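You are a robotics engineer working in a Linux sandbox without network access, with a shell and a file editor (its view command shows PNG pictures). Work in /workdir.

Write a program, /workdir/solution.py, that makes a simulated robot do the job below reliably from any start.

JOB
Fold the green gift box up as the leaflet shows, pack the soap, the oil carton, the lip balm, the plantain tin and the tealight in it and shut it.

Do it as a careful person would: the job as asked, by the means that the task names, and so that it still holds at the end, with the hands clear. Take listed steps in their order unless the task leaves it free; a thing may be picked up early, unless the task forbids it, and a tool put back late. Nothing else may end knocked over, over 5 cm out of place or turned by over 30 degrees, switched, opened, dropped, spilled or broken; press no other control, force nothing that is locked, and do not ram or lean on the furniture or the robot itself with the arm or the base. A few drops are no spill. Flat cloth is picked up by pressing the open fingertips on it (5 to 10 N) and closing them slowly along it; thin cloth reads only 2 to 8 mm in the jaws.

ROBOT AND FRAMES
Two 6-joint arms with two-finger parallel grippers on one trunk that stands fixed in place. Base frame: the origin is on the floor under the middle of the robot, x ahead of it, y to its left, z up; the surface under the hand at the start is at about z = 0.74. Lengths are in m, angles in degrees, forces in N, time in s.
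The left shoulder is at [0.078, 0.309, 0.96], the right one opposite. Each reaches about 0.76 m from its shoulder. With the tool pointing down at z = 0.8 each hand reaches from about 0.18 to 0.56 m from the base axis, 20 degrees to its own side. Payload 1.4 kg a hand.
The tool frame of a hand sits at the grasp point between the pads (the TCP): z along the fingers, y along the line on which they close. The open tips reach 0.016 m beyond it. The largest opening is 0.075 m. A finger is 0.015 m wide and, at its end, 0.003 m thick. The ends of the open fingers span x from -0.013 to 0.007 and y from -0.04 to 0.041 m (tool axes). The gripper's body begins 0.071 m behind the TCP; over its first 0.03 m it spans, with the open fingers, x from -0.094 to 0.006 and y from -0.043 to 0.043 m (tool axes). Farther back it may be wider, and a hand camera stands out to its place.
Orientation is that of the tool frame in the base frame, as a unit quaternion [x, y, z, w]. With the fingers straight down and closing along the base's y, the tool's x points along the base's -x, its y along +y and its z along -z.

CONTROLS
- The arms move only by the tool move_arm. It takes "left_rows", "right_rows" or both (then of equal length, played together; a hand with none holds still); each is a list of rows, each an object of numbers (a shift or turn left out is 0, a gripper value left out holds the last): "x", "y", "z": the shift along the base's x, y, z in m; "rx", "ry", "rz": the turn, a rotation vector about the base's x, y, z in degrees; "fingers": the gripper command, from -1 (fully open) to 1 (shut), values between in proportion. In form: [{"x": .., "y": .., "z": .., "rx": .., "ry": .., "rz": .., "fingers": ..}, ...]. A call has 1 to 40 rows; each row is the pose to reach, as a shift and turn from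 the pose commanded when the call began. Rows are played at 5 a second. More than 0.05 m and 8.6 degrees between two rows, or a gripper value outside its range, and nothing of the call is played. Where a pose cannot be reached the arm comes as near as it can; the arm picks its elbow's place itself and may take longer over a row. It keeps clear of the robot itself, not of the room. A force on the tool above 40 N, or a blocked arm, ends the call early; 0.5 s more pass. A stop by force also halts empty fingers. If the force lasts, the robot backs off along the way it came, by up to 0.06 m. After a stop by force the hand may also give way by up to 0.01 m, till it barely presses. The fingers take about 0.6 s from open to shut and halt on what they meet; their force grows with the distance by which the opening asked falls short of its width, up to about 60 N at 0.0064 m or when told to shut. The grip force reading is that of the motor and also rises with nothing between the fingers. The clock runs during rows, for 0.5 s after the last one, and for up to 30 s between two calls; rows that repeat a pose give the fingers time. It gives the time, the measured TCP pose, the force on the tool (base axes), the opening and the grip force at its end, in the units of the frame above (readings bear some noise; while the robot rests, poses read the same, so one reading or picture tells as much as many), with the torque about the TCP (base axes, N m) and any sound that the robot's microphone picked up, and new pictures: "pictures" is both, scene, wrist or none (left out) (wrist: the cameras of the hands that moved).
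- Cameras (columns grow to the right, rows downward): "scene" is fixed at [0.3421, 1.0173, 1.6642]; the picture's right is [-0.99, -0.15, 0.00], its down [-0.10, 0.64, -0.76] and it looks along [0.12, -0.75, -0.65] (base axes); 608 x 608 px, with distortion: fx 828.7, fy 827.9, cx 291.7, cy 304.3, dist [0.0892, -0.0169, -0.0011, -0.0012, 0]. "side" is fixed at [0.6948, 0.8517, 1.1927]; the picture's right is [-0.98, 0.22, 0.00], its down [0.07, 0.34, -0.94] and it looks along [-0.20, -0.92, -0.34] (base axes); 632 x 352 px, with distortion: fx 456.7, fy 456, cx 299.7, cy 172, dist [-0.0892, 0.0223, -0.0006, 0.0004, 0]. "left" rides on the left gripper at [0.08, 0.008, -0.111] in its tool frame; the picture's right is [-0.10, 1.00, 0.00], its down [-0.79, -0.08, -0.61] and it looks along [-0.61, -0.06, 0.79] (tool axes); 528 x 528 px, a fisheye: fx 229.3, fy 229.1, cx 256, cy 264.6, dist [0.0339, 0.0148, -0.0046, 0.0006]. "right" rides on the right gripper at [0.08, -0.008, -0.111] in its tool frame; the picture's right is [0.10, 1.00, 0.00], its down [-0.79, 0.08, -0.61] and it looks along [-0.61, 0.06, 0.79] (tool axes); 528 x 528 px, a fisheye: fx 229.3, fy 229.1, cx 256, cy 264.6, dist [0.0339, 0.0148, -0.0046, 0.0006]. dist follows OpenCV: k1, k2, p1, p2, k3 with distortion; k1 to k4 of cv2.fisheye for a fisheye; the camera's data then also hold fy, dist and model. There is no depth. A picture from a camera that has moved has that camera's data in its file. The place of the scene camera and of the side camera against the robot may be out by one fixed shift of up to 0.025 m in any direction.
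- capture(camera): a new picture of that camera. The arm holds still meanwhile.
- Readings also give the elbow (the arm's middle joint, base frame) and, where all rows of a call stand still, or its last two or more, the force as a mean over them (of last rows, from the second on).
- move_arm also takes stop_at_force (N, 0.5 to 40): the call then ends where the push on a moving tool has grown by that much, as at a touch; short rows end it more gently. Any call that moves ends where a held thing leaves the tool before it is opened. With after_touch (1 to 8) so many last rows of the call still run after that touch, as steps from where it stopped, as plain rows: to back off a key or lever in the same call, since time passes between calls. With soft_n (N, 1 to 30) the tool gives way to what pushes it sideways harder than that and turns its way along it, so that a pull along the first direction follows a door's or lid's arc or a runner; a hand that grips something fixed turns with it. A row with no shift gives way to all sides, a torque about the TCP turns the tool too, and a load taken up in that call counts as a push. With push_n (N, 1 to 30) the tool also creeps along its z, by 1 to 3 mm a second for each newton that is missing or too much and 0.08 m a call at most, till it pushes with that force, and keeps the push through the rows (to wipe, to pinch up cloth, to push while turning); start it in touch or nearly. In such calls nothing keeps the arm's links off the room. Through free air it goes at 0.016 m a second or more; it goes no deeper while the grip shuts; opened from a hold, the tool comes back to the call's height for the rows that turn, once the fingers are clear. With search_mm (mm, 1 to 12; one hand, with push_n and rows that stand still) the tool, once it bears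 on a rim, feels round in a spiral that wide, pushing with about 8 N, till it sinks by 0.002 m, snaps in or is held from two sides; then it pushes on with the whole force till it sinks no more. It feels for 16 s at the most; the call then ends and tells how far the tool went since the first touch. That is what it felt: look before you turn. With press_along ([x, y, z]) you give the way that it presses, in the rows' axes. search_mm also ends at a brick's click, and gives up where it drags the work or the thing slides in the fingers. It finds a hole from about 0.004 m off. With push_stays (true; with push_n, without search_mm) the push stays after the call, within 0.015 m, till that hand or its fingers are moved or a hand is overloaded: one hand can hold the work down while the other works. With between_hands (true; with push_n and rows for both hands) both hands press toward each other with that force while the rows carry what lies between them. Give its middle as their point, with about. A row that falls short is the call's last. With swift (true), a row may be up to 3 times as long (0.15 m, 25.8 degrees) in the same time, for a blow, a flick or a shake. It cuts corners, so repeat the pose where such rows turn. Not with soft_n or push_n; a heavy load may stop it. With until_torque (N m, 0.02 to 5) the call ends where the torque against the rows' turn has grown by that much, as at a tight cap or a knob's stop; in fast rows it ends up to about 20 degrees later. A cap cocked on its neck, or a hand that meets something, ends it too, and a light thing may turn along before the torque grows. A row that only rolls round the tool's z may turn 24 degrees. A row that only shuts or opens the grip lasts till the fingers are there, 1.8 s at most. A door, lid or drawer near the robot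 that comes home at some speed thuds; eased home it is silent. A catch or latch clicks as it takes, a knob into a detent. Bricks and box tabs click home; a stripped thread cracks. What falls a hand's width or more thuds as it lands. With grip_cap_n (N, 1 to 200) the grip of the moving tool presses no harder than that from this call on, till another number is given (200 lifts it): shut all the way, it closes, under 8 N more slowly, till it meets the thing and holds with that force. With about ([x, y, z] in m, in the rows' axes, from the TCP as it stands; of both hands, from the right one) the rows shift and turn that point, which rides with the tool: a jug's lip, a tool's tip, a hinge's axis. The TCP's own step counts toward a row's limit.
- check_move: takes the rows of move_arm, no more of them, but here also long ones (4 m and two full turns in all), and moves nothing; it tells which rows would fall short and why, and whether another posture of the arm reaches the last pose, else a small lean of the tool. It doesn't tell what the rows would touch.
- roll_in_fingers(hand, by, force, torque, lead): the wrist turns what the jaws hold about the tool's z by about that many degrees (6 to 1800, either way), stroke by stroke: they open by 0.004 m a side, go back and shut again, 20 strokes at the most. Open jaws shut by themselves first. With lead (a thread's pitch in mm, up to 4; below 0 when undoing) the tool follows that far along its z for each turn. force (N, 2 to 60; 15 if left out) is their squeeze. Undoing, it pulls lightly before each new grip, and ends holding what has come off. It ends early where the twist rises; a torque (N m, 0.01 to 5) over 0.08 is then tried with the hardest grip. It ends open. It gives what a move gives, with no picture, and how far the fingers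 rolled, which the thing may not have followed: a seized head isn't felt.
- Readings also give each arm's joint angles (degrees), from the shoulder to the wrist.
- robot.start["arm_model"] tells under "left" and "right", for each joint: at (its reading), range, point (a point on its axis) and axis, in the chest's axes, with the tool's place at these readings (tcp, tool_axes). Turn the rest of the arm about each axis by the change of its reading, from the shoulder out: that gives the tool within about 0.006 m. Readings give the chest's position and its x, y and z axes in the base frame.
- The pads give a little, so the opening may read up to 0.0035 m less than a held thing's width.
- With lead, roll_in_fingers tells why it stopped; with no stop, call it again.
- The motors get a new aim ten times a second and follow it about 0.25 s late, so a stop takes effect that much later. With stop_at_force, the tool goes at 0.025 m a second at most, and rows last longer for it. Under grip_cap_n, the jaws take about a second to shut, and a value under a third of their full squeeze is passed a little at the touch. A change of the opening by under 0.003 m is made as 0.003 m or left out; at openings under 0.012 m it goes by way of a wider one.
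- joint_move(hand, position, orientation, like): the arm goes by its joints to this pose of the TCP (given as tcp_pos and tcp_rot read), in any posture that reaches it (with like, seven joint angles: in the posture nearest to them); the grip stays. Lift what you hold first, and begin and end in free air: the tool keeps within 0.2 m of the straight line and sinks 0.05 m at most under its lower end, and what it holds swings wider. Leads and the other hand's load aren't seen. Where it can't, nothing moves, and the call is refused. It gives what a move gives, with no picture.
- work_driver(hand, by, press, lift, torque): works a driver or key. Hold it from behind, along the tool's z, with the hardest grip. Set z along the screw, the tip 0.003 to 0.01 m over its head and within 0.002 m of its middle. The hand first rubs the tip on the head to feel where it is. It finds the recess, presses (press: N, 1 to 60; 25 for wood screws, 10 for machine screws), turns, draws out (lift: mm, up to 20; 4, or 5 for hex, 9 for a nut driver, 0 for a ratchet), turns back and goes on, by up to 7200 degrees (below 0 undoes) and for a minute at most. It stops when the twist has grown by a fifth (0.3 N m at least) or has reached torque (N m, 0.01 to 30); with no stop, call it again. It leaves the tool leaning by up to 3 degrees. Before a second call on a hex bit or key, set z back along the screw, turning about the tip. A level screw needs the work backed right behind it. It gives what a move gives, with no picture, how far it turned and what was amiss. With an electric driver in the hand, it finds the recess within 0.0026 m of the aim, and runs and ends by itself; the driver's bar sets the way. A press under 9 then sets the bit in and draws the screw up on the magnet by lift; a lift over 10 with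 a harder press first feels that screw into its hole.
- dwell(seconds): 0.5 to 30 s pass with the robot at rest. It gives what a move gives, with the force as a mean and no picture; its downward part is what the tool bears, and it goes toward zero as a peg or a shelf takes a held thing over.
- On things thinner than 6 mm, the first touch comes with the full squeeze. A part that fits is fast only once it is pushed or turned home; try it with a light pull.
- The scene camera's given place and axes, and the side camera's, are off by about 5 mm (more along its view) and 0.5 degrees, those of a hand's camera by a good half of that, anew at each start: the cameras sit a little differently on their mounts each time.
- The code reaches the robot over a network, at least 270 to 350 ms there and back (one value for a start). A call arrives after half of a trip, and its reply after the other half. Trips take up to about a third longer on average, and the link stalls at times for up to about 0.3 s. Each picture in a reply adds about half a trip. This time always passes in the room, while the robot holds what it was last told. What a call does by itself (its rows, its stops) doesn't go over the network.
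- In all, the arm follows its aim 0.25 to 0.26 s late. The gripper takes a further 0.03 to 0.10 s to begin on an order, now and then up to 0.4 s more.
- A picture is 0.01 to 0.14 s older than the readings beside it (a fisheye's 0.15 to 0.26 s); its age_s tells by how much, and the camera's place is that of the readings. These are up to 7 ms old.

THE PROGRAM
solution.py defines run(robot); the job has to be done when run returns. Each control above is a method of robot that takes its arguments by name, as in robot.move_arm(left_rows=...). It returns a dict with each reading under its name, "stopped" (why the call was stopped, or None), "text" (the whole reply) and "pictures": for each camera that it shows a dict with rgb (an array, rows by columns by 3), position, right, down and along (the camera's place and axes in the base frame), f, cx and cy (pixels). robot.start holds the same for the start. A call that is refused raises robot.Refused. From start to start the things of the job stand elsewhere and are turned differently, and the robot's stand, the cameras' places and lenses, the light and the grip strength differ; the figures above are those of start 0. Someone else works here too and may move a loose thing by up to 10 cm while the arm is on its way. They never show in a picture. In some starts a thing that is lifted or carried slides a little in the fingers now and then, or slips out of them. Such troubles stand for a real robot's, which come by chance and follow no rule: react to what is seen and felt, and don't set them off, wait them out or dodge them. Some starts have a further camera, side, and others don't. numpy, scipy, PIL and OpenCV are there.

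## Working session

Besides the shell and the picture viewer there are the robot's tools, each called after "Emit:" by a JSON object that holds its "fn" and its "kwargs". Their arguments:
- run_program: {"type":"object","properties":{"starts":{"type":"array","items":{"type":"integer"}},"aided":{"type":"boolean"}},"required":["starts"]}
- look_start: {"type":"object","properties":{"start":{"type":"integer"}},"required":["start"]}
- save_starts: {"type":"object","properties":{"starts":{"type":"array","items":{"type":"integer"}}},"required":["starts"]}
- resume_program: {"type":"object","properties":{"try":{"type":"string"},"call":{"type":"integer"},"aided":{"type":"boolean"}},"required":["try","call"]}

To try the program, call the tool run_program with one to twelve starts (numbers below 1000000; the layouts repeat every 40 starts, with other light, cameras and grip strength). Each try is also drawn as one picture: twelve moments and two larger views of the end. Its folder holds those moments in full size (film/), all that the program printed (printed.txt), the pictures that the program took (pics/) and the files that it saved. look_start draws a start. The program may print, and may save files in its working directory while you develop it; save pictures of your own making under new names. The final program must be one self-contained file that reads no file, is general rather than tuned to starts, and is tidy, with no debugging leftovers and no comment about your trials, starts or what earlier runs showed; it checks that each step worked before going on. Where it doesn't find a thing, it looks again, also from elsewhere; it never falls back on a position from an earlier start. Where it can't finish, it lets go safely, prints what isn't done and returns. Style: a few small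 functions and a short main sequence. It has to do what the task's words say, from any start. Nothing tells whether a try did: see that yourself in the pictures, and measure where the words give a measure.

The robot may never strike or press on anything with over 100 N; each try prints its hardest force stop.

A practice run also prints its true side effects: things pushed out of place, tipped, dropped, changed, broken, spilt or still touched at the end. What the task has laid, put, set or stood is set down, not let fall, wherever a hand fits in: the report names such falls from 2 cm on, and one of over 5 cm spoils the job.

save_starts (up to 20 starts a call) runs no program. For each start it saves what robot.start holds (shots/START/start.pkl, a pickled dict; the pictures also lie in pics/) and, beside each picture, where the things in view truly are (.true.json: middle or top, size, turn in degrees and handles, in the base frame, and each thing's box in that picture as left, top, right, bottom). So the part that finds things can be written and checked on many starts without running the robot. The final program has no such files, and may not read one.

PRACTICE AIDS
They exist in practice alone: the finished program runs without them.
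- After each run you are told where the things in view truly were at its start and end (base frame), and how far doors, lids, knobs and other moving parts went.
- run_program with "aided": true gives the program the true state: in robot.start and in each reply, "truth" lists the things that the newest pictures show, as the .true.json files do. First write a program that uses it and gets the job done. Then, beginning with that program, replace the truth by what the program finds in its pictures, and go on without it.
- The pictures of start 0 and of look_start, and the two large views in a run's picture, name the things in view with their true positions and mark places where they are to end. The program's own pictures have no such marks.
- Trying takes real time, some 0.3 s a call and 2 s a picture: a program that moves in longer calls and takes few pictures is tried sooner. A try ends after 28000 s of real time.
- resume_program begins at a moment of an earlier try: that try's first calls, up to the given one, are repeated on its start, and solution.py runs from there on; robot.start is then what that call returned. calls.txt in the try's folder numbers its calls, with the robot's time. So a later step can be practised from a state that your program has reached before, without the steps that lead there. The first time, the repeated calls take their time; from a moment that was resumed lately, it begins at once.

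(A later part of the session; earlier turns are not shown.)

```bash
cd /workdir; cat steps.py
```

```text
from work import *
import json
def resync(b,h):
    b.cmd[h]=read(b.r,h); b.load[h]=np.zeros(6); b.ff[h]=np.zeros(6); b.w[h]=.075
    for k in range(3):
        try: b.note(b.robot.move_arm(**{h+'_rows':[dict(z=z,fingers=-1) for z in (.01,.025,.045,.06)]},pictures='none',grip_cap_n=200))
        except b.robot.Refused as e: say('refused',str(e)[:80])
        if b.r[h+'_tcp_pos'][2]>.82: break
    T=pose([0,0,.005])@read(b.r,h)
    b.note(b.robot.joint_move(hand=h,position=T[:3,3].tolist(),orientation=Rot.from_matrix(T[:3,:3]).as_quat().tolist())); b.cmd[h]=T; b.goal[h]=b.now(h)
def grip(B,mid,head,cs,beta):
    out=Rz(head)@[1,0,0]
    def A(x,z,phi,w,side,Ni=0,No=0,H=0,ask=None):
        R=frame(head,cs,beta,phi); tp=lambda g:R.T@(Rz(head)@Ry(-phi)@[g*w/2,0,0])+[-0.002,0,TIP]
        p=(B@[*(np.array([*mid,z])+out*x),1])[:3]; Rw=B[:3,:3]@R; T=pose(p-Rw@tp(side),Rw)
        return T,w if ask is None else ask,Way(T,w,Ni,tp(-1))[2]+Way(T,w,B[:3,:3]@(-H*out-[0,0,No]),tp(1))[2]
    return A
def first_lift(b,h,A,L,d=.006,N=17,No=13,lean=45):
    w=L+d; p0=-np.degrees(CARD/w); x=L-.003; xa=x-w
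    b.run(h,A(L+.006,.02,-9,w,1),A(L+.006,.008,-9,w,1),step=.012,hold=0,grip_cap_n=200); b.settle(h,1)
    b.run(h,A(L+.006,.004,-9,w,1),A(L+.006,0,-9,w,1),A(L+.006,0,-9,w,1,0,3),*[A(y,0,-9,w,1,0,3,2) for y in (L+.003,L,x)],A(x,0,-6,w,1,0,3),A(x,0,p0,w,1,0,3),A(x,0,p0,w,1,N*.55,No),hold=0); b.w[h]=0
    b.run(h,A(xa,CARD,p0,w,-1,N*.55,No,ask=0),hold=1,grip_cap_n=8)
    b.run(h,A(xa,CARD,p0,w,-1,N,0,ask=0),*[A(xa,CARD,p,w-.002,-1,N,ask=0) for p in np.linspace(p0,lean,8)[1:]],turn=8,hold=1)
    tell(b,h,' lift w%.1f g%.1f'%(b.r[h+'_width']*1e3,b.r[h+'_gripper_force'])); b.w[h]=b.r[h+'_width']
    return xa
def squash(b,h,A,L,th,top,N=18,lean=45):
    s=L*sind(th); d=min(.068-L*cosd(th),.9*L); w0=min(.075,d+L*cosd(th)+.012); a=lambda phi,w,n=N,z=CARD:A(-d,z,phi,w,-1,n)
    b.run(h,a(0,w0,0,s+.015),a(0,w0,0,.011),step=.012,hold=0,grip_cap_n=200); b.settle(h,1)
    ways=[a(0,w0,0,.007),a(0,w0,0),a(0,w0,2),a(0,w0)]
    for phi in np.linspace(0,lean,8):
        rho=np.degrees(np.arcsin(min((s+d*sind(phi))/L,1))); ways.append(a(phi,d*cosd(phi)+L*cosd(rho)-.002))
    w1=d*cosd(lean)+L*cosd(rho)-.002; w2,t=gap_at(d,L,lean,top)
    b.run(h,*ways,*[a(lean,w) for w in np.linspace(w1,w2,7)[1:]],turn=8,hold=2,grip_cap_n=10)
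    tell(b,h,' squash d%.0f to%d w%.1f/%.1f g%.1f'%(d*1e3,t,b.r[h+'_width']*1e3,w2*1e3,b.r[h+'_gripper_force']))
    return -d
def crease(b,name,rest=85,top=165,lean=45):
    _,head,L,_=CREASES[name]; _,h,mid,cs,beta,r=best_stroke(b.B,b.ang,name,lean); say('plan',name,h,mid,cs,beta,round(r))
    if r<3: return
    if b.goal[OTHER[h]][2,3]<.93: park(b,OTHER[h])
    travel(b,h,anchor(b.B,mid,head,cs,beta)(.025,0,.075,z=.05),hold=2,pic='wrist')
    for k in range(8):
        see(b,h); th=b.ang[name]+(b.ang['inner'] if name=='top' else 0); tell(b,h,' rest')
        if th>=rest: return
        A=grip(b.B.copy(),mid,head,cs,beta)
        try:
            xa=first_lift(b,h,A,L) if th<9 else squash(b,h,A,L,th,top)
            b.run(h,A(xa,CARD,lean,.075,-1,12),A(xa,CARD,lean-8,.075,-1,4),A(xa,.008,20,.075,-1),A(xa,.02,10,.075,-1),A(-.03,L+.015,0,.075,-1),turn=8,hold=2,pic='wrist',grip_cap_n=200)
        except Exception as e:
            say('fail',str(e)[:60],str(b.r['stopped'])[:60]); resync(b,h); travel(b,h,A(-.03,L+.015,0,.075,-1),hold=2,pic='wrist')
def best_stroke(B,ang,name,lean=45):
    mid,head,L,span=CREASES[name]; best=(-999,); O=standing(B,ang,[name,'fear'+name[-1],'bear'+name[-1]] if 'side' in name else [name,'inner'])
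    for h,cs,beta,o in itertools.product(HANDS,(1,-1),range(-40,41,10),(-span,-span/2,0,span/2,span) if span>.03 else (-span,0,span)):
        if beta*cs>-25:
            m=np.array(mid)+(Rz(head)@[0,o,0])[:2]; A=grip(B,m,head,cs,beta)
            r,S=sweep(h,[A(L+.006,0,-9,L+.006,1),A(L+.006,.02,-9,L+.006,1),A(-.025,.06,0,.075,-1),A(-.006,CARD,lean,.075,-1),A(-.04,CARD,lean,.015,-1)])
            if r>0: r=min(r,apart(S,O)+15)
            s=min(r,30)-abs(beta)*.2-abs(o)*60
            if s>best[0]: best=(s,h,m,cs,beta,r)
    return best
def finger(B,head,cs,beta):
    """ways with the inner (side -1) or outer (+1) fingertip at a point of the box, the tool leaning inward by phi"""
    def A(p,phi,w,side=-1,F=(0,0,0)):
        R=frame(head,cs,beta,phi); tip=R.T@(Rz(head)@Ry(-phi)@[side*w/2,0,0])+[-0.002,0,TIP]
        return tip_way((B@[*p,1])[:3],B[:3,:3]@R,w,B[:3,:3]@F,tip)
    return A
def holds(h,B,spots,O):
    out=[]
    for s,tilt,turn,roll in itertools.product(spots,(0,15,30,42),(-35,0,35),(-60,0,60)):
        p=(B@[*s,CARD,1])[:3]; R=toward(h,p,tilt,turn,roll); m,S=sweep(h,[tip_way(p,R,0)])
        if m>5: out.append((min(m,apart(S,O)+15),S,(s,R),abs(tilt-15)*.05+abs(roll)*.02+abs(turn)*.02+max(0,.3-np.linalg.norm((p-SH[h])[:2]))*200))
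    return out
def pair(B,works,spots,O,enough=25):
    best=(-999,); H={}; W=[]
    for h,ways,cost,label in works:
        m,S=sweep(h,ways)
        if m>0: W.append((min(m,enough)-cost,m,S,h,cost,label))
    for top,m,S,h,cost,label in sorted(W,key=lambda x:-x[0]):
        if top<=best[0]: break
        if h not in H: H[h]=holds(OTHER[h],B,spots,O)
        for mh,Sh,hold,ch in H[h]:
            if min(m,mh,enough)-cost-ch<=best[0]: continue
            g=apart(S,Sh)-22; s=min(m,mh,g,enough)-cost-ch
            if s>best[0]: best=(s,h,label,hold,(round(m),round(mh),round(g)))
    return best
def ear_ways(B,name,cs,beta,phi,z=.025,r=.03):
    g,s=(1 if name[-1]=='+' else -1),(1 if name[0]=='f' else -1); A=finger(B,90-90*g,cs,beta)
    at=lambda x,y,z,w:A((g*(.1015+x),s*(.0632+y),z),phi,w)
    ways=[at(.024,r,.07,0),at(.024,r,z,0),at(.008,r,z,0)]
    for e in (20,40,60,80,100,120,135):
        x=-r*sind(e)+.005*cosd(e); ways.append(at(x,r*cosd(e)+.005*sind(e),z,max(0,.016-x)))
    return ways+[at(-.014,-.026,z,.016)]*2,[at(-.03,-.026,z+.005,.045),at(-.035,-.026,.075,.05)]
def ear(b,name):
    s=1 if name[0]=='f' else -1
    works=[(h,[W[k] for k in (0,1,6,10)],abs(beta)*.15+abs(phi)*.5,(cs,beta,phi)) for h,cs,beta,phi in itertools.product(HANDS,(1,-1),range(-40,41,10),(-10,0,10,20)) if beta*cs>-25 for W in [ear_ways(b.B,name,cs,beta,phi)[0]]]
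    _,h,label,spot,m=pair(b.B,works,[(u,-s*v) for u in (-.05,0,.05) for v in (.045,.09)],standing(b.B,b.ang)); say('plan',name,h,label,spot[0],m); o=OTHER[h]
    hold(b,o,spot,14,safe=.08)
    travel(b,h,ear_ways(b.B,name,*label)[0][0],.075,hold=2,pic='wrist'); see(b,h); W,up=ear_ways(b.B.copy(),name,*label)
    b.run(h,*W[1:],step=.01,hold=8,grip_cap_n=20); tell(b,h,name); b.run(h,*up,step=.012,hold=0,grip_cap_n=200); tell(b,h,' rest')
    park(b,h,.08); release(b,o,.08); park(b,o,.08)
def roll_ways(B,cs,beta,u=0):
    A=finger(B,90,cs,beta); at=lambda v,z,phi,w=0,F=(0,0,0):A((u,v/1e3,z/1e3),phi,w/1e3,-1,F)
    return ([at(182,70,-30),at(182,12,-35),at(180,4,-35)],[at(168,4,-35),at(162,10,-35),at(150,25,-35),at(130,48,-32),at(105,68,-25),at(80,78,-15),at(60,80,-8,20)],
            [at(42,72,0,40),at(33,53,0,45)],[at(35,40,0,36),at(43,28,0,27)],[at(52,21,0,18),at(58,19,0,8),at(59,19,0,0)],[at(48,22,0,30),at(48,75,0,30)])
def front(b):
    works=[(h,[W[0][0],W[0][2],W[1][3],W[1][-1],W[2][-1],W[4][-1]],abs(beta)*.2+abs(u)*100,(cs,beta,u)) for h,cs,beta,u in itertools.product(HANDS,(1,-1),range(-40,41,10),(-.03,0,.03)) if beta*cs>-25 for W in [roll_ways(b.B,cs,beta,u)]]
    _,h,label,spot,m=pair(b.B,works,[(u,v) for u in (-.04,0,.04) for v in (-.05,-.09)],standing(b.B,b.ang)); say('plan front',h,label,spot[0],m); o=OTHER[h]
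    hold(b,o,spot,18,safe=.08)
    travel(b,h,roll_ways(b.B,*label)[0][0],.07,hold=2,pic='wrist'); see(b,h); W=roll_ways(b.B.copy(),*label)
    b.run(h,*W[0][1:],step=.012,hold=0); b.settle(h,1)
    for w in W[1:]: b.run(h,*w,step=.012,hold=2,grip_cap_n=30,pic='scene'); tell(b,h,'roll w%.1f g%.1f'%(b.r[h+'_width']*1e3,b.r[h+'_gripper_force']))
    park(b,h,.08); release(b,o,.08); park(b,o,.08)
def pinch(B,panel,point,head,cs):
    """ways that keep the fingertips at a point of a panel; the tool points along head in the flat blank, turned by tau"""
    def A(ang,w,tau=0,back=0,ask=None):
        R=Rz(head+tau)@np.array([[0,0,1],[-cs,0,0],[0,-cs,0]])
        T=B@panel_poses(ang)[panel]@pose(np.array([*point,CARD/2])-R@[-0.002,0,TIP+back],R)
        return T,w,np.zeros(6)
    return A
def ear_ways(B,name,cs,ta,tb,e0=0):
    g,s=(1 if name[-1]=='+' else -1),(1 if name[0]=='f' else -1); A=pinch(B,name,(g*.131,s*.095),90+90*g,cs)
    at=lambda e,w=0,back=0,th=86:A({name:e,'side'+name[-1]:th},w,ta*cosd(e)+tb*sind(e),back)
    return [at(e0,.035,.045),at(e0,.035),at(e0,.01),at(e0)],[at(e,th=np.interp(e,[20,90],[84,88])) for e in np.linspace(e0,158,14)],[at(150,.012),at(150,.012,.05)]
def ear_plan(B,ang,name):
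    s=1 if name[0]=='f' else -1; works=[]
    for h,cs,ta,tb in itertools.product(HANDS,(1,-1),(-30,-15,0,15,30),(-30,-15,0,15,30)):
        W=ear_ways(B,name,cs,ta,tb); works.append((h,[W[0][0],*W[1][::3],W[1][-1],W[2][-1]],np.hypot(ta,tb)*.2,(cs,ta,tb)))
    return pair(B,works,[(u,-s*v) for u in (-.05,0,.05) for v in (.045,.09)],standing(B,ang))
def ear(b,name):
    _,h,label,spot,m=ear_plan(b.B,b.ang,name); say('plan',name,h,label,spot[0],m); o=OTHER[h]
    hold(b,o,spot,14,safe=.08)
    travel(b,h,ear_ways(b.B,name,*label)[0][0],.075,hold=2,pic='wrist'); see(b,h); grab,turn,up=ear_ways(b.B.copy(),name,*label,b.ang[name])
    b.run(h,*grab[1:],step=.012,hold=2,grip_cap_n=15); tell(b,h,name+' w%.1f'%(b.r[h+'_width']*1e3))
    b.run(h,*turn[:5],turn=8,hold=0); tell(b,h,' turn')
    b.run(h,*turn[5:],turn=8,hold=7); tell(b,h,' turn'); b.run(h,*up,step=.012,hold=0,grip_cap_n=200); tell(b,h,' rest')
    park(b,h,.08); release(b,o,.08); park(b,o,.08)
def raise_ways(B,cs,tau,u):
    A=pinch(B,'inner',(u,.152),-90,cs); at=lambda f,i,w=0,back=0:A({'front':f,'inner':i},w,tau,back)
    return [at(0,45,.05,.07),at(0,45,.05),at(0,45,.015),at(0,45)],[at(f,i) for f,i in ((0,45),(15,38),(30,32),(45,28),(60,25),(75,23),(92,20))],[at(80,20,.02),at(70,20,.05),at(70,20,.05,.04)]
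def roll_ways(B,cs,beta,u=0):
    A=finger(B,90,cs,beta); at=lambda v,z,phi,w=0,F=(0,0,0):A((u,v/1e3,z/1e3),phi,w/1e3,-1,F)
    return ([at(150,110,-30),at(140,48,-35)],[at(125,55,-35),at(105,68,-28),at(80,78,-18),at(60,80,-8,20)],
            [at(42,72,0,40),at(33,53,0,45)],[at(35,40,0,36),at(43,28,0,27)],[at(52,21,0,18),at(58,19,0,8),at(59,19,0,0)],[at(48,22,0,30),at(48,75,0,30)])
def front_plans(B,ang):
    works=[(h,[W[0][0],W[0][1],W[1][3],W[1][-1],W[2][-1]],abs(tau)*.2+abs(u)*100,(cs,tau,u)) for h,cs,tau,u in itertools.product(HANDS,(1,-1),range(-40,41,10),(-.04,0,.04)) for W in [raise_ways(B,cs,tau,u)]]
    spots=[(u,v) for u in (-.05,0,.05) for v in (-.03,-.05,-.1,-.14)]; one=pair(B,works,spots,standing(B,ang))
    works=[(h,[*W[0],W[1][1],W[1][-1],W[2][-1],W[4][-1]],abs(beta)*.2+abs(u)*100,(cs,beta,u)) for h,cs,beta,u in itertools.product(HANDS,(1,-1),range(-40,41,10),(-.03,0,.03)) if beta*cs>-25 for W in [roll_ways(B,cs,beta,u)]]
    return one,pair(B,works,[(u,v) for u in (-.05,0,.05) for v in (-.05,-.1,-.14)],standing(B,ang))
def front_up(b):
    _,h,label,spot,m=front_plans(b.B,b.ang)[0]; say('plan front',h,label,spot[0],m); o=OTHER[h]
    hold(b,o,spot,16,safe=.08)
    travel(b,h,raise_ways(b.B,*label)[0][0],.06,hold=2,pic='wrist'); see(b,h); grab,turn,up=raise_ways(b.B.copy(),*label)
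    b.run(h,*grab[1:],step=.012,hold=2,grip_cap_n=15); tell(b,h,'pinch w%.1f'%(b.r[h+'_width']*1e3))
    b.run(h,*turn[:4],step=.012,hold=0); tell(b,h,' turn')
    b.run(h,*turn[4:],step=.012,hold=7,pic='scene'); tell(b,h,' turn'); b.run(h,*up,step=.012,hold=0,grip_cap_n=200); tell(b,h,' rest')
    park(b,h,.12); release(b,o,.08); park(b,o,.08)
def front_roll(b):
    _,h,label,spot,m=front_plans(b.B,b.ang)[1]; say('plan roll',h,label,spot[0],m); o=OTHER[h]
    hold(b,o,spot,18,safe=.08)
    travel(b,h,roll_ways(b.B,*label)[0][0],.11,hold=2,pic='wrist'); see(b,h); W=roll_ways(b.B.copy(),*label)
    b.run(h,*W[0][1:],step=.012,hold=0)
    for w in W[1:]: b.run(h,*w,step=.012,hold=2,grip_cap_n=30,pic='scene'); tell(b,h,'roll w%.1f g%.1f'%(b.r[h+'_width']*1e3,b.r[h+'_gripper_force']))
    park(b,h,.08); release(b,o,.08); park(b,o,.08)
def ear_ways(B,name,cs,ta,tb,e0=0,top=105):
    g,s=(1 if name[-1]=='+' else -1),(1 if name[0]=='f' else -1); A=pinch(B,name,(g*.131,s*.095),90+90*g,cs)
    at=lambda e,w=0,back=0,th=86:A({name:e,'side'+name[-1]:th},w,ta*cosd(e)+tb*sind(e),back)
    return [at(e0,.035,.045),at(e0,.035),at(e0,.01),at(e0)],[at(e,th=np.interp(e,[20,90],[84,88])) for e in np.linspace(e0,top,10)],[at(top-15,.016),at(top-20,.016,.04)]
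def nip_ways(B,name,cs,beta,phi,z=.03,r=.034):
    g,s=(1 if name[-1]=='+' else -1),(1 if name[0]=='f' else -1); A=finger(B,90-90*g,cs,beta)
    at=lambda x,y,z,w:A((g*(.1015+x),s*(.0632+y),z),phi,w)
    ways=[at(-.03,.045,.075,.05),at(-.03,.045,z,.05)]+[at(-r*sind(e),r*cosd(e),z,.016+r*sind(e)) for e in (60,80,100,115)]
    return ways+[at(-.024,-.022,z,.03),at(-.014,-.026,z,.016),at(-.012,-.026,z,.014)],[at(-.03,-.026,z+.005,.045),at(-.035,-.026,.075,.05)]
def ear_plan(B,ang,name):
    s=1 if name[0]=='f' else -1; works=[]; O=standing(B,ang); spots=[(u,-s*v) for u in (-.05,0,.05) for v in (.045,.09)]
    for h in HANDS:
        nips=[(min(sweep(h,[W[k] for k in (0,1,4,8)])[0],25)-abs(beta)*.15-abs(phi)*.5,(cs,beta,phi),[W[k] for k in (0,8)]) for cs,beta,phi in itertools.product((1,-1),range(-40,41,10),(-10,0,10,20)) if beta*cs>-25 for W in [nip_ways(B,name,cs,beta,phi)[0]]]
        m,nip,N=max(nips,key=lambda x:x[0])
        for cs,ta,tb in itertools.product((1,-1),(-30,-15,0,15,30),(-30,-15,0,15,30)):
            W=ear_ways(B,name,cs,ta,tb); works.append((h,[W[0][0],*W[1][::3],W[2][-1],*N],np.hypot(ta,tb)*.2+(25-m)*.5,((cs,ta,tb),nip)))
    return pair(B,works,spots,O)
def ear(b,name):
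    _,h,(label,nip),spot,m=ear_plan(b.B,b.ang,name); say('plan',name,h,label,nip,spot[0],m); o=OTHER[h]
    hold(b,o,spot,14,safe=.08)
    travel(b,h,ear_ways(b.B,name,*label)[0][0],.075,hold=2,pic='wrist'); see(b,h); grab,turn,up=ear_ways(b.B.copy(),name,*label,b.ang[name])
    b.run(h,*grab[1:],step=.012,hold=2,grip_cap_n=15); tell(b,h,name+' w%.1f'%(b.r[h+'_width']*1e3))
    b.run(h,*turn[:4],turn=8,hold=0); tell(b,h,' turn')
    b.run(h,*turn[4:],turn=8,hold=2); tell(b,h,' turn'); b.run(h,*up,step=.012,hold=0,grip_cap_n=200); tell(b,h,' rest')
    travel(b,h,nip_ways(b.B,name,*nip)[0][0],.07,hold=2,pic='wrist'); see(b,h); W,up=nip_ways(b.B.copy(),name,*nip)
    b.run(h,*W[1:5],step=.01,hold=0,grip_cap_n=20); tell(b,h,' push')
    b.run(h,*W[5:],step=.01,hold=8); tell(b,h,' nip'); b.run(h,*up,step=.012,hold=0,grip_cap_n=200); tell(b,h,' rest')
    park(b,h,.08); release(b,o,.08); park(b,o,.08)
def shift(b,goal,name='side-'):
    g=1 if name[-1]=='+' else -1
    def ways(B,cs,beta):
        A=finger(B,90-90*g,cs,beta); th=b.ang[name]
        return lambda z,w:A((g*(.1015+z/np.tan(np.radians(th))),0,z),0,w,0)
    _,h,cs,beta=max((min(25,sweep(h,[ways(B,cs,beta)(z,.03) for B in (b.B,goal) for z in (.025,.08)])[0])-abs(beta)*.2,h,cs,beta) for h in HANDS for cs in (1,-1) for beta in range(-20,21,10))
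    say('shift',h,cs,beta,round(_))
    travel(b,h,ways(b.B,cs,beta)(.075,.04),.075,hold=2,pic='wrist'); see(b,h); B=b.B.copy(); A=ways(B,cs,beta)
    b.run(h,A(.025,.04),A(.025,.012),A(.025,0),step=.012,hold=3,grip_cap_n=15); tell(b,h,'pinch w%.1f'%(b.r[h+'_width']*1e3))
    b.run(h,ways(goal,cs,beta)(.027,0),step=.008,turn=3,hold=1); b.settle(h,1); A=ways(goal,cs,beta)
    b.run(h,A(.026,.015),A(.026,.03),A(.075,.04),step=.012,hold=2,grip_cap_n=200,pic='wrist'); see(b,h); tell(b,h,'moved'); park(b,h,.08)
def ear_ways(B,name,cs,tau,e0,top=150,r=.036,z=.028):
    g,s=(1 if name[-1]=='+' else -1),(1 if name[0]=='f' else -1); A=pinch(B,name,(g*(.1015+z),s*(.0632+r)),90+90*g,cs)
    at=lambda e,w=0,back=0,th=84:A({name:e,'side'+name[-1]:th},w,tau,back)
    return [at(e0,.05,.045,80),at(e0,.05,0,80),at(e0,.02,0,80),at(e0,0,0,80)],[at(e) for e in np.linspace(e0,top,12)[1:]],[at(120),at(100,.004),at(90,.02),at(90,.02,.04)]
def ear_plan(B,ang,name):
    s=1 if name[0]=='f' else -1; works=[]
    for h,cs,tau,e0 in itertools.product(HANDS,(1,-1),range(-20,21,10),(0,10,20,30)):
        W=ear_ways(B,name,cs,tau,e0); works.append((h,[W[0][0],W[0][1],*W[1][1::3],W[2][-1]],abs(tau)*.2+e0*.3,(cs,tau,e0)))
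    return pair(B,works,[(u,v) for u in (-.05,0,.05) for v in ((-.14,-.18) if s>0 else (.105,.14))],standing(B,ang))
def ear(b,name):
    _,h,label,spot,m=ear_plan(b.B,b.ang,name); say('plan',name,h,label,spot[0],m); o=OTHER[h]
    hold(b,o,spot,14,safe=.08)
    travel(b,h,ear_ways(b.B,name,*label)[0][0],.075,hold=2,pic='wrist'); see(b,h); grab,turn,up=ear_ways(b.B.copy(),name,*label)
    b.run(h,*grab[1:],step=.012,hold=2,grip_cap_n=15); tell(b,h,name+' w%.1f'%(b.r[h+'_width']*1e3))
    b.run(h,*turn[:6],turn=8,hold=0); tell(b,h,' turn')
    b.run(h,*turn[6:],turn=8,hold=8); tell(b,h,' turn'); b.run(h,*up,step=.012,turn=8,hold=0,grip_cap_n=200); tell(b,h,' rest')
    park(b,h,.08); release(b,o,.08); park(b,o,.08)
def raise_ways(B,cs,tau,u):
    A=pinch(B,'inner',(u,.152),-90,cs); at=lambda f,i,w=0,back=0:A({'front':f,'inner':i},w,tau,back); W=.03
    T=at(0,45,W)[0]; low=min((T@[-.002,g*W/2,TIP,1] for g in (1,-1)),key=lambda p:p[2]); off=T[:3,3]-low[:3]
    scoop=lambda v,z,N=0:Way(pose((B@[u,v,z,1])[:3]+off,T[:3,:3]),W,N)
    return [scoop(.188,.05),scoop(.188,.008),scoop(.188,.002),scoop(.186,.001,3),scoop(.16,.001,3),at(0,45,W),at(0,45,.012),at(0,45)],[at(f,i,0,.002) for f,i in ((0,45),(15,38),(30,32),(45,28),(60,25),(75,23),(92,20))],[at(80,20),at(70,20,.01),at(65,20,.04),at(65,20,.04,.04)]
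def front_up(b):
    _,h,label,spot,m=front_plans(b.B,b.ang)[0]; say('plan front',h,label,spot[0],m); o=OTHER[h]
    hold(b,o,spot,16,safe=.08)
    travel(b,h,raise_ways(b.B,*label)[0][0],.06,hold=2,pic='wrist'); see(b,h); grab,turn,up=raise_ways(b.B.copy(),*label)
    b.run(h,*grab[1:5],step=.01,hold=0); tell(b,h,'scoop')
    b.run(h,*grab[5:],step=.012,hold=2,grip_cap_n=15); tell(b,h,'pinch w%.1f'%(b.r[h+'_width']*1e3))
    b.run(h,*turn[:4],step=.012,hold=0); tell(b,h,' turn')
    b.run(h,*turn[4:],step=.012,hold=7,pic='scene'); tell(b,h,' turn'); b.run(h,*up,step=.012,hold=0,grip_cap_n=200); tell(b,h,' rest')
    park(b,h,.12); release(b,o,.08); park(b,o,.08)
def roll_way(B,cs,beta,u=0):
    A=finger(B,90,cs,beta)
    def at(a,N,r=38,back=0,vo=70):
        t=a/2; n=np.array([cosd(a),sind(a)]); p=np.array([66.5-6.9*sind(t),50.4+6.9*cosd(t)])+r*np.array([-sind(a),cosd(a)])+(1.4+back)*n
        w=max(vo-p[0],0) if a>80 else 45
        F=-N*n if a<120 else np.array([0,-N*n[1]])
        return A((u,p[0]/1e3,p[1]/1e3),0,w/1e3,-1,(0,*F))
    return at
def roll_way(B,cs,beta,u=0):
    A=finger(B,90,cs,beta)
    def at(a,N,r=38,back=0,vo=70,f=90,up=0):
        t=a/2+f-90; a=a+f-90; n=np.array([cosd(a),sind(a)]); p=np.array([66.5+49*cosd(f)-6.9*sind(t),1.4+49*sind(f)+6.9*cosd(t)+up])+r*np.array([-sind(a),cosd(a)])+(1.4+back)*n
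        w=max(vo-p[0],0) if a>80 else np.interp(a,[45,80],[0,45])
        F=-N*n if a<120 else np.array([0,-N*n[1]])
        return A((u,p[0]/1e3,p[1]/1e3),np.interp(a,[0,50],[-25,0]),w/1e3,-1,(0,*F))
    return at
def guide(b,h,ways,tag=None,gain=.7,most=.03,**kw):
    """goes through the ways one by one and makes up for the lag of the fingertips"""
    off=np.zeros(3)
    for k,(T,w,L) in enumerate(ways):
        b.run(h,(pose(off)@T,w,L),step=.01,hold=1,**kw); e=((T-b.now(h))@[0,0,TIP,1])[:3]
        off=off+gain*e; off*=min(1,most/np.linalg.norm(off))
        if tag: tell(b,h,'%s%d e%s o%s g%.0f'%(tag,k,e*1e3,off*1e3,b.r[h+'_gripper_force']))
    return off
CREASES['top']=((0,.1155),90,.054,.02)
def raise_ways(B,cs,tau,u,t0=85):
    A=pinch(B,'inner',(u,.152),-90,cs); at=lambda f,t,w=0,back=0:A({'front':f,'top':t},w,tau,back); t1=min(t0,20)
    return [at(0,t0,.05,.045),at(0,t0,.05),at(0,t0,.015),at(0,t0)],[at(78*s,t0+(t1-t0)*s,0,.002) for s in np.linspace(0,1,8)],[at(60,38),at(45,53),at(45,53,.02),at(45,53,.05),at(45,53,.05,.04)]
def roll_way(B,cs,beta,u=0):
    A=finger(B,90,cs,beta)
    def two(P,Q,F=(0,0)):
        d=np.subtract(P,Q); return A((u,P[0]/1e3,P[1]/1e3),-np.degrees(np.arctan2(d[1],-d[0])),np.hypot(*d)/1e3,-1,(0,*F))
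    def push(f,w=74,up=0):
        Q=np.array([66.5+37*cosd(f)+1.5,1.4+37*sind(f)+up]); return two(Q+w*np.array([-cosd(27),sind(27)]),Q)
    def at(a,N,r=34,back=0,vo=68.5):
        n=np.array([cosd(a),sind(a)]); P=np.array([59.6,50.4])+r*np.array([-sind(a),cosd(a)])+(1.4+back)*n
        return two(P,(vo,min(38,P[1])),(0,-N*n[1]))
    return push,at
def roll_keys(B,*label):
    push,at=roll_way(B,*label); return [push(45,up=60),push(45),push(90),at(90,0),at(120,0),at(180,0)]
def front_plans(B,ang):
    works=[(h,[W[0][0],W[0][1],W[1][3],W[1][-1],W[2][-1]],abs(tau)*.2+abs(u)*100,(cs,tau,u)) for h,cs,tau,u in itertools.product(HANDS,(1,-1),range(-40,41,10),(-.04,0,.04)) for W in [raise_ways(B,cs,tau,u)]]
    spots=[(u,v) for u in (-.05,0,.05) for v in (-.03,-.055)]; one=pair(B,works,spots,standing(B,ang))
    works=[(h,roll_keys(B,cs,beta,u),abs(beta)*.2+abs(u)*100,(cs,beta,u)) for h,cs,beta,u in itertools.product(HANDS,(1,-1),range(-40,41,10),(-.03,0,.03)) if beta*cs>-25]
    return one,pair(B,works,spots,standing(B,ang))
def front_up(b):
    _,h,label,spot,m=front_plans(b.B,b.ang)[0]; say('plan front',h,label,spot[0],m); o=OTHER[h]; t0=b.ang['top']+b.ang['inner']
    hold(b,o,spot,16,safe=.08)
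    travel(b,h,raise_ways(b.B,*label,t0)[0][0],.08,hold=2,pic='wrist'); see(b,h); grab,turn,up=raise_ways(b.B.copy(),*label,t0)
    b.run(h,*grab[1:],step=.012,hold=2,grip_cap_n=15); tell(b,h,'pinch w%.1f'%(b.r[h+'_width']*1e3))
    b.run(h,*turn[:4],step=.012,hold=0); tell(b,h,' turn')
    b.run(h,*turn[4:],step=.012,hold=7,pic='scene'); tell(b,h,' turn'); b.run(h,*up,step=.012,hold=0,grip_cap_n=200); tell(b,h,' rest')
    park(b,h,.12); release(b,o,.08); park(b,o,.08)
def front_roll(b):
    _,h,label,spot,m=front_plans(b.B,b.ang)[1]; say('plan roll',h,label,spot[0],m); o=OTHER[h]
    hold(b,o,spot,18,safe=.08)
    travel(b,h,roll_keys(b.B,*label)[0],.11,hold=2,pic='wrist'); see(b,h); push,A=roll_way(b.B.copy(),*label)
    b.run(h,push(35,up=10),step=.012,hold=0)
    guide(b,h,[push(40),push(65),push(90),A(75,0)]+[A(a,N) for a,N in ((90,2),(105,4),(120,5),(135,5),(150,4),(165,3),(180,0))],'a',grip_cap_n=20)
    b.run(h,A(180,0,vo=58.3),hold=3,grip_cap_n=40,pic='both'); tell(b,h,'sq g%.1f'%b.r[h+'_gripper_force'])
    b.run(h,A(180,0,back=10,vo=78),hold=2,grip_cap_n=200); tell(b,h,'open'); release(b,h,.08)
    park(b,h,.1); release(b,o,.08); park(b,o,.08); b.cap('scene'); tell(b,h,'end')
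def roll_way(B,cs,beta,u=0):
    A=finger(B,90,cs,beta)
    def at(a,N,r=33,back=0,vo=69,f=90,up=0):
        t=min(.72*a,90)+f-90; a=a+f-90; n=np.array([cosd(a),sind(a)]); p=np.array([66.5+49*cosd(f)-6.9*sind(t),1.4+49*sind(f)+6.9*cosd(t)+up])+r*np.array([-sind(a),cosd(a)])+(1.4+back)*n
        w=max(vo-p[0],0) if a>80 else np.interp(a,[45,80],[0,45])
        F=-N*n if a<120 else np.array([0,-N*n[1]])
        return A((u,p[0]/1e3,p[1]/1e3),np.interp(a,[0,50],[-25,0]),w/1e3,-1,(0,*F))
    return at
def roll_keys(B,*label):
    A=roll_way(B,*label); return [A(30,0,back=30,f=30,up=30),A(30,0,back=15,f=30),A(34,0),A(90,0),A(150,0),A(180,0)]
def front_roll(b):
    _,h,label,spot,m=front_plans(b.B,b.ang)[1]; say('plan roll',h,label,spot[0],m); o=OTHER[h]
    hold(b,o,spot,18,safe=.08); a0=b.ang['top']+b.ang['inner']; f0=b.ang['front']
    travel(b,h,roll_way(b.B,*label)(a0,0,back=35,f=f0,up=20),.11,hold=2,pic='wrist'); see(b,h); A=roll_way(b.B.copy(),*label)
    b.run(h,A(a0,0,back=15,f=f0),step=.012,hold=0); b.settle(h,1)
    guide(b,h,[A(a0,0,f=f0),A(a0+10,1,f=(f0+90)/2),A(a0+15,2)]+[A(a,N) for a,N in ((60,3),(75,4),(90,4),(105,4),(120,4),(135,4),(150,4),(165,3),(180,0))],'a',grip_cap_n=20)
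    b.run(h,A(180,0,vo=58.3),hold=3,grip_cap_n=40,pic='both'); tell(b,h,'sq g%.1f'%b.r[h+'_gripper_force'])
    b.run(h,A(180,0,back=10,vo=78),hold=2,grip_cap_n=200); tell(b,h,'open'); release(b,h,.08)
    park(b,h,.1); release(b,o,.08); park(b,o,.08); b.cap('scene'); tell(b,h,'end')
def squash(b,h,A,L,th,top,N=18,lean=45):
    s=L*sind(th); d=min(.068-L*cosd(th),.9*L); w0=min(.075,d+L*cosd(th)+.012); a=lambda phi,w,n=N,z=CARD:A(-d,z,phi,w,-1,n)
    b.run(h,a(0,w0,0,s+.015),a(0,w0,0,.011),step=.012,hold=0,grip_cap_n=200); b.settle(h,1)
    ways=[a(0,w0,0,.007),a(0,w0,0),a(0,w0,2),a(0,w0)]
    for phi in np.linspace(0,lean,8):
        rho=np.degrees(np.arcsin(min((s+d*sind(phi))/L,1))); ways.append(a(phi,d*cosd(phi)+L*cosd(rho)-.002))
    w1=d*cosd(lean)+L*cosd(rho)-.002; w2,t=gap_at(d,L,lean,min(top,145))
    b.run(h,*ways,*[a(lean,w) for w in np.linspace(w1,w2,7)[1:]],turn=8,hold=2,grip_cap_n=10); w=b.r[h+'_width']
    tell(b,h,' squash d%.0f to%d w%.1f/%.1f g%.1f'%(d*1e3,t,w*1e3,w2*1e3,b.r[h+'_gripper_force']))
    x,z=w*cosd(lean)-d,w*sind(lean); t0=np.degrees(np.arctan2(z,x)); r=np.hypot(x,z)
    if t0<125: return [a(lean,.075,12),a(lean-8,.075,4),a(20,.075,0,.008),a(10,.075,0,.02)]
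    f=lambda t,phi,w,Ni,No:A(r*cosd(t),r*sind(t)+CARD,phi,w,1,Ni,No); wf=L-r+.012
    b.run(h,f(t0,lean,w,N*.6,4),*[f(t0+(top-t0)*s,lean*(1-s)+5*s,w+(wf-w)*s,0,8+12*s) for s in np.linspace(.2,1,5)],turn=8,hold=12,grip_cap_n=200); tell(b,h,' flat')
    return [f(top,5,wf,0,0),f(150,5,wf+.01,0,0),f(120,5,.06,0,0),A(.012,r+.003,0,.075,1)]
def crease(b,name,rest=85,top=165,lean=45):
    _,head,L,_=CREASES[name]; _,h,mid,cs,beta,r=best_stroke(b.B,b.ang,name,lean); say('plan',name,h,mid,cs,beta,round(r))
    if r<3: return
    if b.goal[OTHER[h]][2,3]<.93: park(b,OTHER[h])
    travel(b,h,anchor(b.B,mid,head,cs,beta)(.025,0,.075,z=.06),hold=2,pic='wrist')
    for k in range(8):
        see(b,h); th=b.ang[name]+(b.ang['inner'] if name=='top' else 0); tell(b,h,' rest')
        if th>=rest: return
        A=grip(b.B.copy(),mid,head,cs,beta)
        try:
            if th<9:
                xa=first_lift(b,h,A,L); up=[A(xa,CARD,lean,.075,-1,12),A(xa,CARD,lean-8,.075,-1,4),A(xa,.008,20,.075,-1),A(xa,.02,10,.075,-1)]
            else: up=squash(b,h,A,L,th,top)
            b.run(h,*up,A(-.03,L+.015,0,.075,-1),turn=8,hold=2,pic='wrist',grip_cap_n=200)
        except Exception as e:
            say('fail',str(e)[:60],str(b.r['stopped'])[:60]); resync(b,h); travel(b,h,A(-.03,L+.015,0,.075,-1),hold=2,pic='wrist')
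def ear_ways(B,name,cs,tau,e0,now=0,side=84,top=150,r=.036,z=.028):
    g,s=(1 if name[-1]=='+' else -1),(1 if name[0]=='f' else -1); A=pinch(B,name,(g*(.1015+z),s*(.0632+r)),90+90*g,cs)
    at=lambda e,w=0,back=0,th=84:A({name:e,'side'+name[-1]:th},w,tau,back)
    off=at(now,th=side)[0][:3,3]-at(e0)[0][:3,3]; over=lambda w,back=0,k=1:Way(pose(k*off)@at(e0,w,back)[0],w)
    return [over(.055,.045),over(.055),over(.025,0,.6),at(e0)],[at(e) for e in np.linspace(e0,top,12)[1:]],[at(120),at(100,.004),at(90,.02),at(90,.02,.04)]
def ear(b,name):
    _,h,label,spot,m=ear_plan(b.B,b.ang,name); say('plan',name,h,label,spot[0],m); o=OTHER[h]; label=(*label,b.ang[name],b.ang['side'+name[-1]])
    hold(b,o,spot,14,safe=.08)
    travel(b,h,ear_ways(b.B,name,*label)[0][0],.075,hold=2,pic='wrist'); see(b,h); grab,turn,up=ear_ways(b.B.copy(),name,*label)
    b.run(h,*grab[1:],step=.012,hold=2,grip_cap_n=15); tell(b,h,name+' w%.1f'%(b.r[h+'_width']*1e3))
    b.run(h,*turn,turn=8,hold=8); tell(b,h,' turn'); b.run(h,*up,step=.012,turn=8,hold=0,grip_cap_n=200); tell(b,h,' rest')
    park(b,h,.08); release(b,o,.08); park(b,o,.08)
def raise_ways(B,cs,tau,u,t0=0):
    A=pinch(B,'inner',(u,.152),-90,cs); at=lambda f,t,w=0,back=0:A({'front':f,'top':t*.6,'inner':t*.4},w,tau,back); W=.03
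    T=at(0,42,W)[0]; low=min((T@[-.002,g*W/2,TIP,1] for g in (1,-1)),key=lambda p:p[2]); off=T[:3,3]-low[:3]
    scoop=lambda v,z,N=0:Way(pose((B@[u,v,z,1])[:3]+off,T[:3,:3]),W,N)
    return [scoop(.188,.05),scoop(.188,.008),scoop(.188,.002),scoop(.186,.001,3),scoop(.16,.001,3),at(5,37,W),at(7,35,.012),at(7,35)],[at(f,t,0,.002) for f,t in ((15,30),(30,25),(45,20),(60,18),(80,15))],[at(60,15),at(45,15),at(45,15,.01),at(45,15,.04),at(45,15,.04,.04)]
def front_up(b):
    _,h,label,spot,m=front_plans(b.B,b.ang)[0]; say('plan front',h,label,spot[0],m); o=OTHER[h]
    hold(b,o,spot,16,safe=.08)
    travel(b,h,raise_ways(b.B,*label)[0][0],.06,hold=2,pic='wrist'); see(b,h); grab,turn,up=raise_ways(b.B.copy(),*label)
    b.run(h,*grab[1:5],step=.01,hold=0)
    b.run(h,*grab[5:],step=.012,hold=2,grip_cap_n=15); tell(b,h,'pinch w%.1f'%(b.r[h+'_width']*1e3))
    b.run(h,*turn,step=.012,hold=7); tell(b,h,' turn'); b.run(h,*up,step=.012,hold=0,grip_cap_n=200); tell(b,h,' rest')
    park(b,h,.12); release(b,o,.08); park(b,o,.08)
```

Emit:
{"fn": "resume_program", "kwargs": {"try": "045_start34", "call": 247, "aided": true}}

```text
start 34: the program ran to its end; ended at 846 s after 2 calls; force stops 0; side effects: gift box front is still touched; gift box inner is still touched; picture: runs/050_start34/film.png
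truly, at the start (base frame, m): green gift box middle [0.405, 0.019, 0.741], turned 167.0 degrees; soap middle [0.338, 0.381, 0.75], turned -9.0 degrees; green gift box inside top [0.405, 0.017, 0.743], turned 167.0 degrees; oil carton middle [0.383, -0.374, 0.751], turned -83.0 degrees; lip balm middle [0.336, -0.292, 0.751], turned 177.0 degrees; plantain tin middle [0.372, 0.285, 0.749], turned -25.0 degrees; tealight middle [0.435, 0.294, 0.748], turned -90.0 degrees; green gift box right back ear middle [0.262, -0.04, 0.741], turned to 0.0 degrees (shut 90.0, open 0.0); green gift box right lid wing middle [0.251, -0.13, 0.741], turned to 0.0 degrees (shut 90.0, open 0.0); green gift box right front ear middle [0.304, 0.138, 0.741], turned to -0.0 degrees (shut 90.0, open 0.0); green gift box back wall middle [0.384, -0.07, 0.741], turned to -0.0 degrees (shut 90.0, open 0.0); green gift box right side middle [0.282, 0.048, 0.741], turned to 0.0 degrees (shut 90.0, open 0.0); green gift box lid middle [0.364, -0.154, 0.741], turned to 0.0 degrees (shut 90.0, open 0.0); green gift box wall top middle [0.433, 0.134, 0.741], turned to -0.0 degrees (shut 90.0, open 0.0); green gift box front wall middle [0.426, 0.107, 0.741], turned to -0.0 degrees (shut 90.0, open 0.0); green gift box inner wall middle [0.439, 0.161, 0.741], turned to 0.0 degrees (shut 90.0, open 0.0)
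truly, at the end (base frame, m): green gift box middle [0.427, 0.01, 0.741], turned -180.0 degrees; soap middle [0.338, 0.381, 0.75], turned -9.0 degrees; green gift box inside top [0.427, 0.008, 0.743], turned -180.0 degrees; oil carton middle [0.383, -0.374, 0.751], turned -83.0 degrees; lip balm middle [0.337, -0.3, 0.751], turned 176.0 degrees; plantain tin middle [0.372, 0.285, 0.749], turned -25.0 degrees; tealight middle [0.435, 0.294, 0.748], turned -90.0 degrees; green gift box inner wall middle [0.427, 0.07, 0.77], turned to 121.1 degrees (shut 90.0, open 0.0); green gift box front wall middle [0.427, 0.076, 0.766], turned to 90.6 degrees (shut 90.0, open 0.0); green gift box wall top middle [0.427, 0.073, 0.792], turned to 58.2 degrees (shut 90.0, open 0.0); green gift box right front ear middle [0.354, 0.073, 0.767], turned to 90.0 degrees (shut 90.0, open 0.0); green gift box right back ear middle [0.353, -0.058, 0.767], turned to 81.3 degrees (shut 90.0, open 0.0); green gift box right side middle [0.325, 0.009, 0.766], turned to 87.8 degrees (shut 90.0, open 0.0); green gift box back wall middle [0.428, -0.081, 0.742], turned to 0.1 degrees (shut 90.0, open 0.0); green gift box left side middle [0.53, 0.01, 0.766], turned to 87.8 degrees (shut 90.0, open 0.0); green gift box left back ear middle [0.504, -0.06, 0.767], turned to 75.3 degrees (shut 90.0, open 0.0)
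truly, parts that move: green gift box right back ear turns from 90 (shut) to 0 (open) degrees: 0 at the start, 0 to 81.4 on the way, 81.3 at the end; green gift box right lid wing turns from 90 (shut) to 0 (open) degrees: 0 at the start, 0 to 0 on the way, 0 at the end; green gift box right front ear turns from 90 (shut) to 0 (open) degrees: -0 at the start, -0 to 90 on the way, 90 at the end; green gift box back wall turns from 90 (shut) to 0 (open) degrees: -0 at the start, -0 to 0.2 on the way, 0.1 at the end; green gift box right side turns from 90 (shut) to 0 (open) degrees: 0 at the start, 0 to 87.8 on the way, 87.8 at the end; green gift box lid turns from 90 (shut) to 0 (open) degrees: 0 at the start, -0.1 to 0 on the way, -0.1 at the end; green gift box wall top turns from 90 (shut) to 0 (open) degrees: -0 at the start, -0 to 58.2 on the way, 58.2 at the end; green gift box front wall turns from 90 (shut) to 0 (open) degrees: -0 at the start, -0 to 90.7 on the way, 90.6 at the end
```

```bash
cd /workdir; python3 brief.py; ls runs | tail -5; ls v | head -50; cat brief.py mont.py
```

```text
== 050_start34
resumed /workdir/runs/045_start34/snaps.pkl 248 
(np.float64(-34.45827711287063), 45, -60, 90) 
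travel gap right -30 
NOTE 250 ['right hand out of reach, approached as far as the arm can: row 7 (row 7: the arm would meet the other arm; short by 0.011 m and 8.0 degrees)'] 
STOP 250 None 
Exception: stop 
 
046_start34
047_start34
048_start34
049_start34
050_start34
a.png
"""short form of the newest run's logs: only what changed"""
import sys,glob,re
n=sorted(glob.glob('/workdir/runs/*'))[-1].split('/')[-1][:3]; drop=sys.argv[1] if len(sys.argv)>1 and sys.argv[1] else 'settle|look'
for d in sorted(glob.glob(f'/workdir/runs/{n}_*')):
    if len(sys.argv)>2 and not d.endswith('start'+sys.argv[2]): continue
    print('==',d[14:]); old={}; box=''
    for l in open(d+'/log.txt'):
        if re.search(drop,l) or re.match(r'\s*(File|\^|~|y"|out=|s\.play|say\()',l): continue
        A=dict(re.findall(r'(\w+[+-]?)=(-?\d+)',l)); l=re.sub(r'\w+[+-]?=-?\d+','',l)
        if re.match(r'\d+ t',l):
            l=re.sub(r' F \[[^]]*\]','',l.rstrip()); m=re.search(r'\[[-\d.]+, [-\d.]+\] [-\d.]+ [-\d.]+',l)
            if m and m.group()==box: l=l.replace(box,'')
            elif m: box=m.group()
            l=re.sub(r'\[[-\d. ]+\]',lambda m:'('+' '.join('%.0f'%float(x) for x in m.group()[1:-1].split())+')',l)
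            l+=' '+' '.join(f'{k}={A.get(k,0)}' for k in {**old,**A} if abs(int(A.get(k,0))-int(old.get(k,0)))>1); old={**{k:0 for k in old},**A}
        print(re.sub(r'\s+',' ',l).replace('[ ','[').replace(' ]',']')[:190])
import sys, cv2, numpy as np
def mont(files, cols, size=None, labels=None):
    ims=[cv2.imread(f) if isinstance(f,str) else f for f in files]
    if size: ims=[cv2.resize(i,(size,int(size*i.shape[0]/i.shape[1])),interpolation=cv2.INTER_AREA if size<i.shape[1] else cv2.INTER_CUBIC) for i in ims]
    h=max(i.shape[0] for i in ims); w=max(i.shape[1] for i in ims)
    rows=(len(ims)+cols-1)//cols
    out=np.zeros((rows*h,cols*w,3),np.uint8)
    for k,i in enumerate(ims):
        r,c=divmod(k,cols); out[r*h:r*h+i.shape[0],c*w:c*w+i.shape[1]]=i
        if labels: cv2.putText(out,str(labels[k]),(c*w+4,r*h+16),0,0.55,(0,255,255),2)
    return out
```

```bash
cd /workdir; ls start0/pics; ls shots/0 shots/0/pics; cat shots/0/pics/*scene.true.json | head -c 3000; ls runs/045_start34 runs/045_start34/pics | head -80
```

```text
000_left.json
000_left.png
000_right.json
000_right.png
000_scene.json
000_scene.png
000_side.json
000_side.png
shots/0:
pics
start.pkl

shots/0/pics:
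000_left.json
000_left.png
000_left.true.json
000_right.json
000_right.png
000_right.true.json
000_scene.json
000_scene.png
000_scene.true.json
000_side.json
000_side.png
000_side.true.json
{"time_s": 0.0, "things": [{"name": "green gift box", "centre": [0.472, -0.079, 0.741], "size": [0.203, 0.133, 0.003], "yaw": 162.0, "tilt": 0, "foot_top_z": [0.74, 0.743], "box": [245, 271, 379, 340]}, {"name": "soap", "centre": [0.446, 0.315, 0.75], "size": [0.044, 0.07, 0.021], "yaw": 31.0, "tilt": 0, "foot_top_z": [0.74, 0.761], "box": [271, 463, 319, 519]}, {"name": "green gift box inside", "top": [0.471, -0.081, 0.743], "size": [0.176, 0.096], "yaw": 162.0}, {"name": "oil carton", "centre": [0.457, -0.52, 0.751], "size": [0.023, 0.084, 0.022], "yaw": 39.0, "tilt": 0, "foot_top_z": [0.74, 0.762], "box": [334, 159, 365, 189]}, {"name": "lip balm", "centre": [0.488, -0.429, 0.751], "size": [0.023, 0.074, 0.022], "yaw": 105.0, "tilt": 0, "foot_top_z": [0.74, 0.762], "box": [311, 187, 349, 204]}, {"name": "plantain tin", "centre": [0.388, 0.185, 0.749], "size": [0.04, 0.04, 0.019], "yaw": -114.0, "tilt": 0, "foot_top_z": [0.74, 0.759], "box": [333, 412, 350, 439]}, {"name": "tealight", "centre": [0.555, 0.187, 0.748], "size": [0.038, 0.038, 0.017], "yaw": -119.0, "tilt": 0, "foot_top_z": [0.74, 0.757], "box": [222, 400, 248, 426]}, {"name": "lavender oil bottle", "centre": [0.23, 0.66, 0.94], "size": [0.032, 0.032, 0.08], "yaw": -140.0, "tilt": 0, "foot_top_z": [0.9, 0.98]}, {"name": "green gift box right lid wing", "centre": [0.305, -0.214, 0.741], "handles": [[0.288, -0.22, 0.741]], "moves": "turns", "axis": [0.32, 0.95, 0.0], "pivot": [0.324, -0.217, 0.741], "now": 0.0, "shut_open": [90.0, 0.0], "box": [408, 254, 423, 265]}, {"name": "green gift box right back ear", "centre": [0.324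, -0.126, 0.741], "handles": [[0.321, -0.147, 0.741]], "moves": "turns", "axis": [-0.95, 0.32, 0.0], "pivot": [0.332, -0.099, 0.741], "now": 0.0, "shut_open": [90.0, 0.0]}, {"name": "green gift box lid", "centre": [0.416, -0.248, 0.741], "moves": "turns", "axis": [-0.95, 0.32, 0.0], "pivot": [0.435, -0.189, 0.741], "now": -0.0, "shut_open": [90.0, 0.0], "box": [295, 224, 417, 283]}, {"name": "green gift box back wall", "centre": [0.443, -0.166, 0.741], "moves": "turns", "axis": [-0.95, 0.32, 0.0], "pivot": [0.451, -0.143, 0.741], "now": -0.0, "shut_open": [90.0, 0.0], "box": [281, 256, 377, 301]}, {"name": "green gift box lid flap", "centre": [0.39, -0.325, 0.741], "handles": [[0.386, -0.337, 0.741]], "moves": "turns", "axis": [-0.95, 0.32, 0.0], "pivot": [0.396, -0.306, 0.741], "now": 0.0, "shut_open": [90.0, 0.0], "box": [326, 216, 416, 251]}, {"name": "green gift box right side", "centre": [0.352, -0.039, 0.741], "moves": "turns", "axis": [0.32, 0.95, 0.0], "pivot": [0.376, -0.047, 0.741], "now": 0.0, "shut_open": [90.0, 0.0], "box": [369, 312, 383, 325]}, {"name": "green gift box left lid wing", "centre": [0.524, -0.287, 0.741], "handles": [[0.534, -0.302, 0.741]], "moves": "turns", "axis": [-0.32, -0.95, 0.0], "pivot": [0.508, -0.278, 0.741], "now": 0.0, "shut_open": [90.0, 0.0], "box": [288, 224, 321, 256]}, {"name": "green gift box left back ear", "centre": runs/045_start34:
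calls.txt
film
film.png
log.pkl
log.txt
look229_right.png
look231_left.png
pics
printed.txt
snaps.pkl
solution.py

runs/045_start34/pics:
283_right.json
283_right.png
285_left.json
285_left.png
302_left.json
302_left.png
302_scene.json
302_scene.png
303_left.json
303_left.png
303_scene.json
303_scene.png
```

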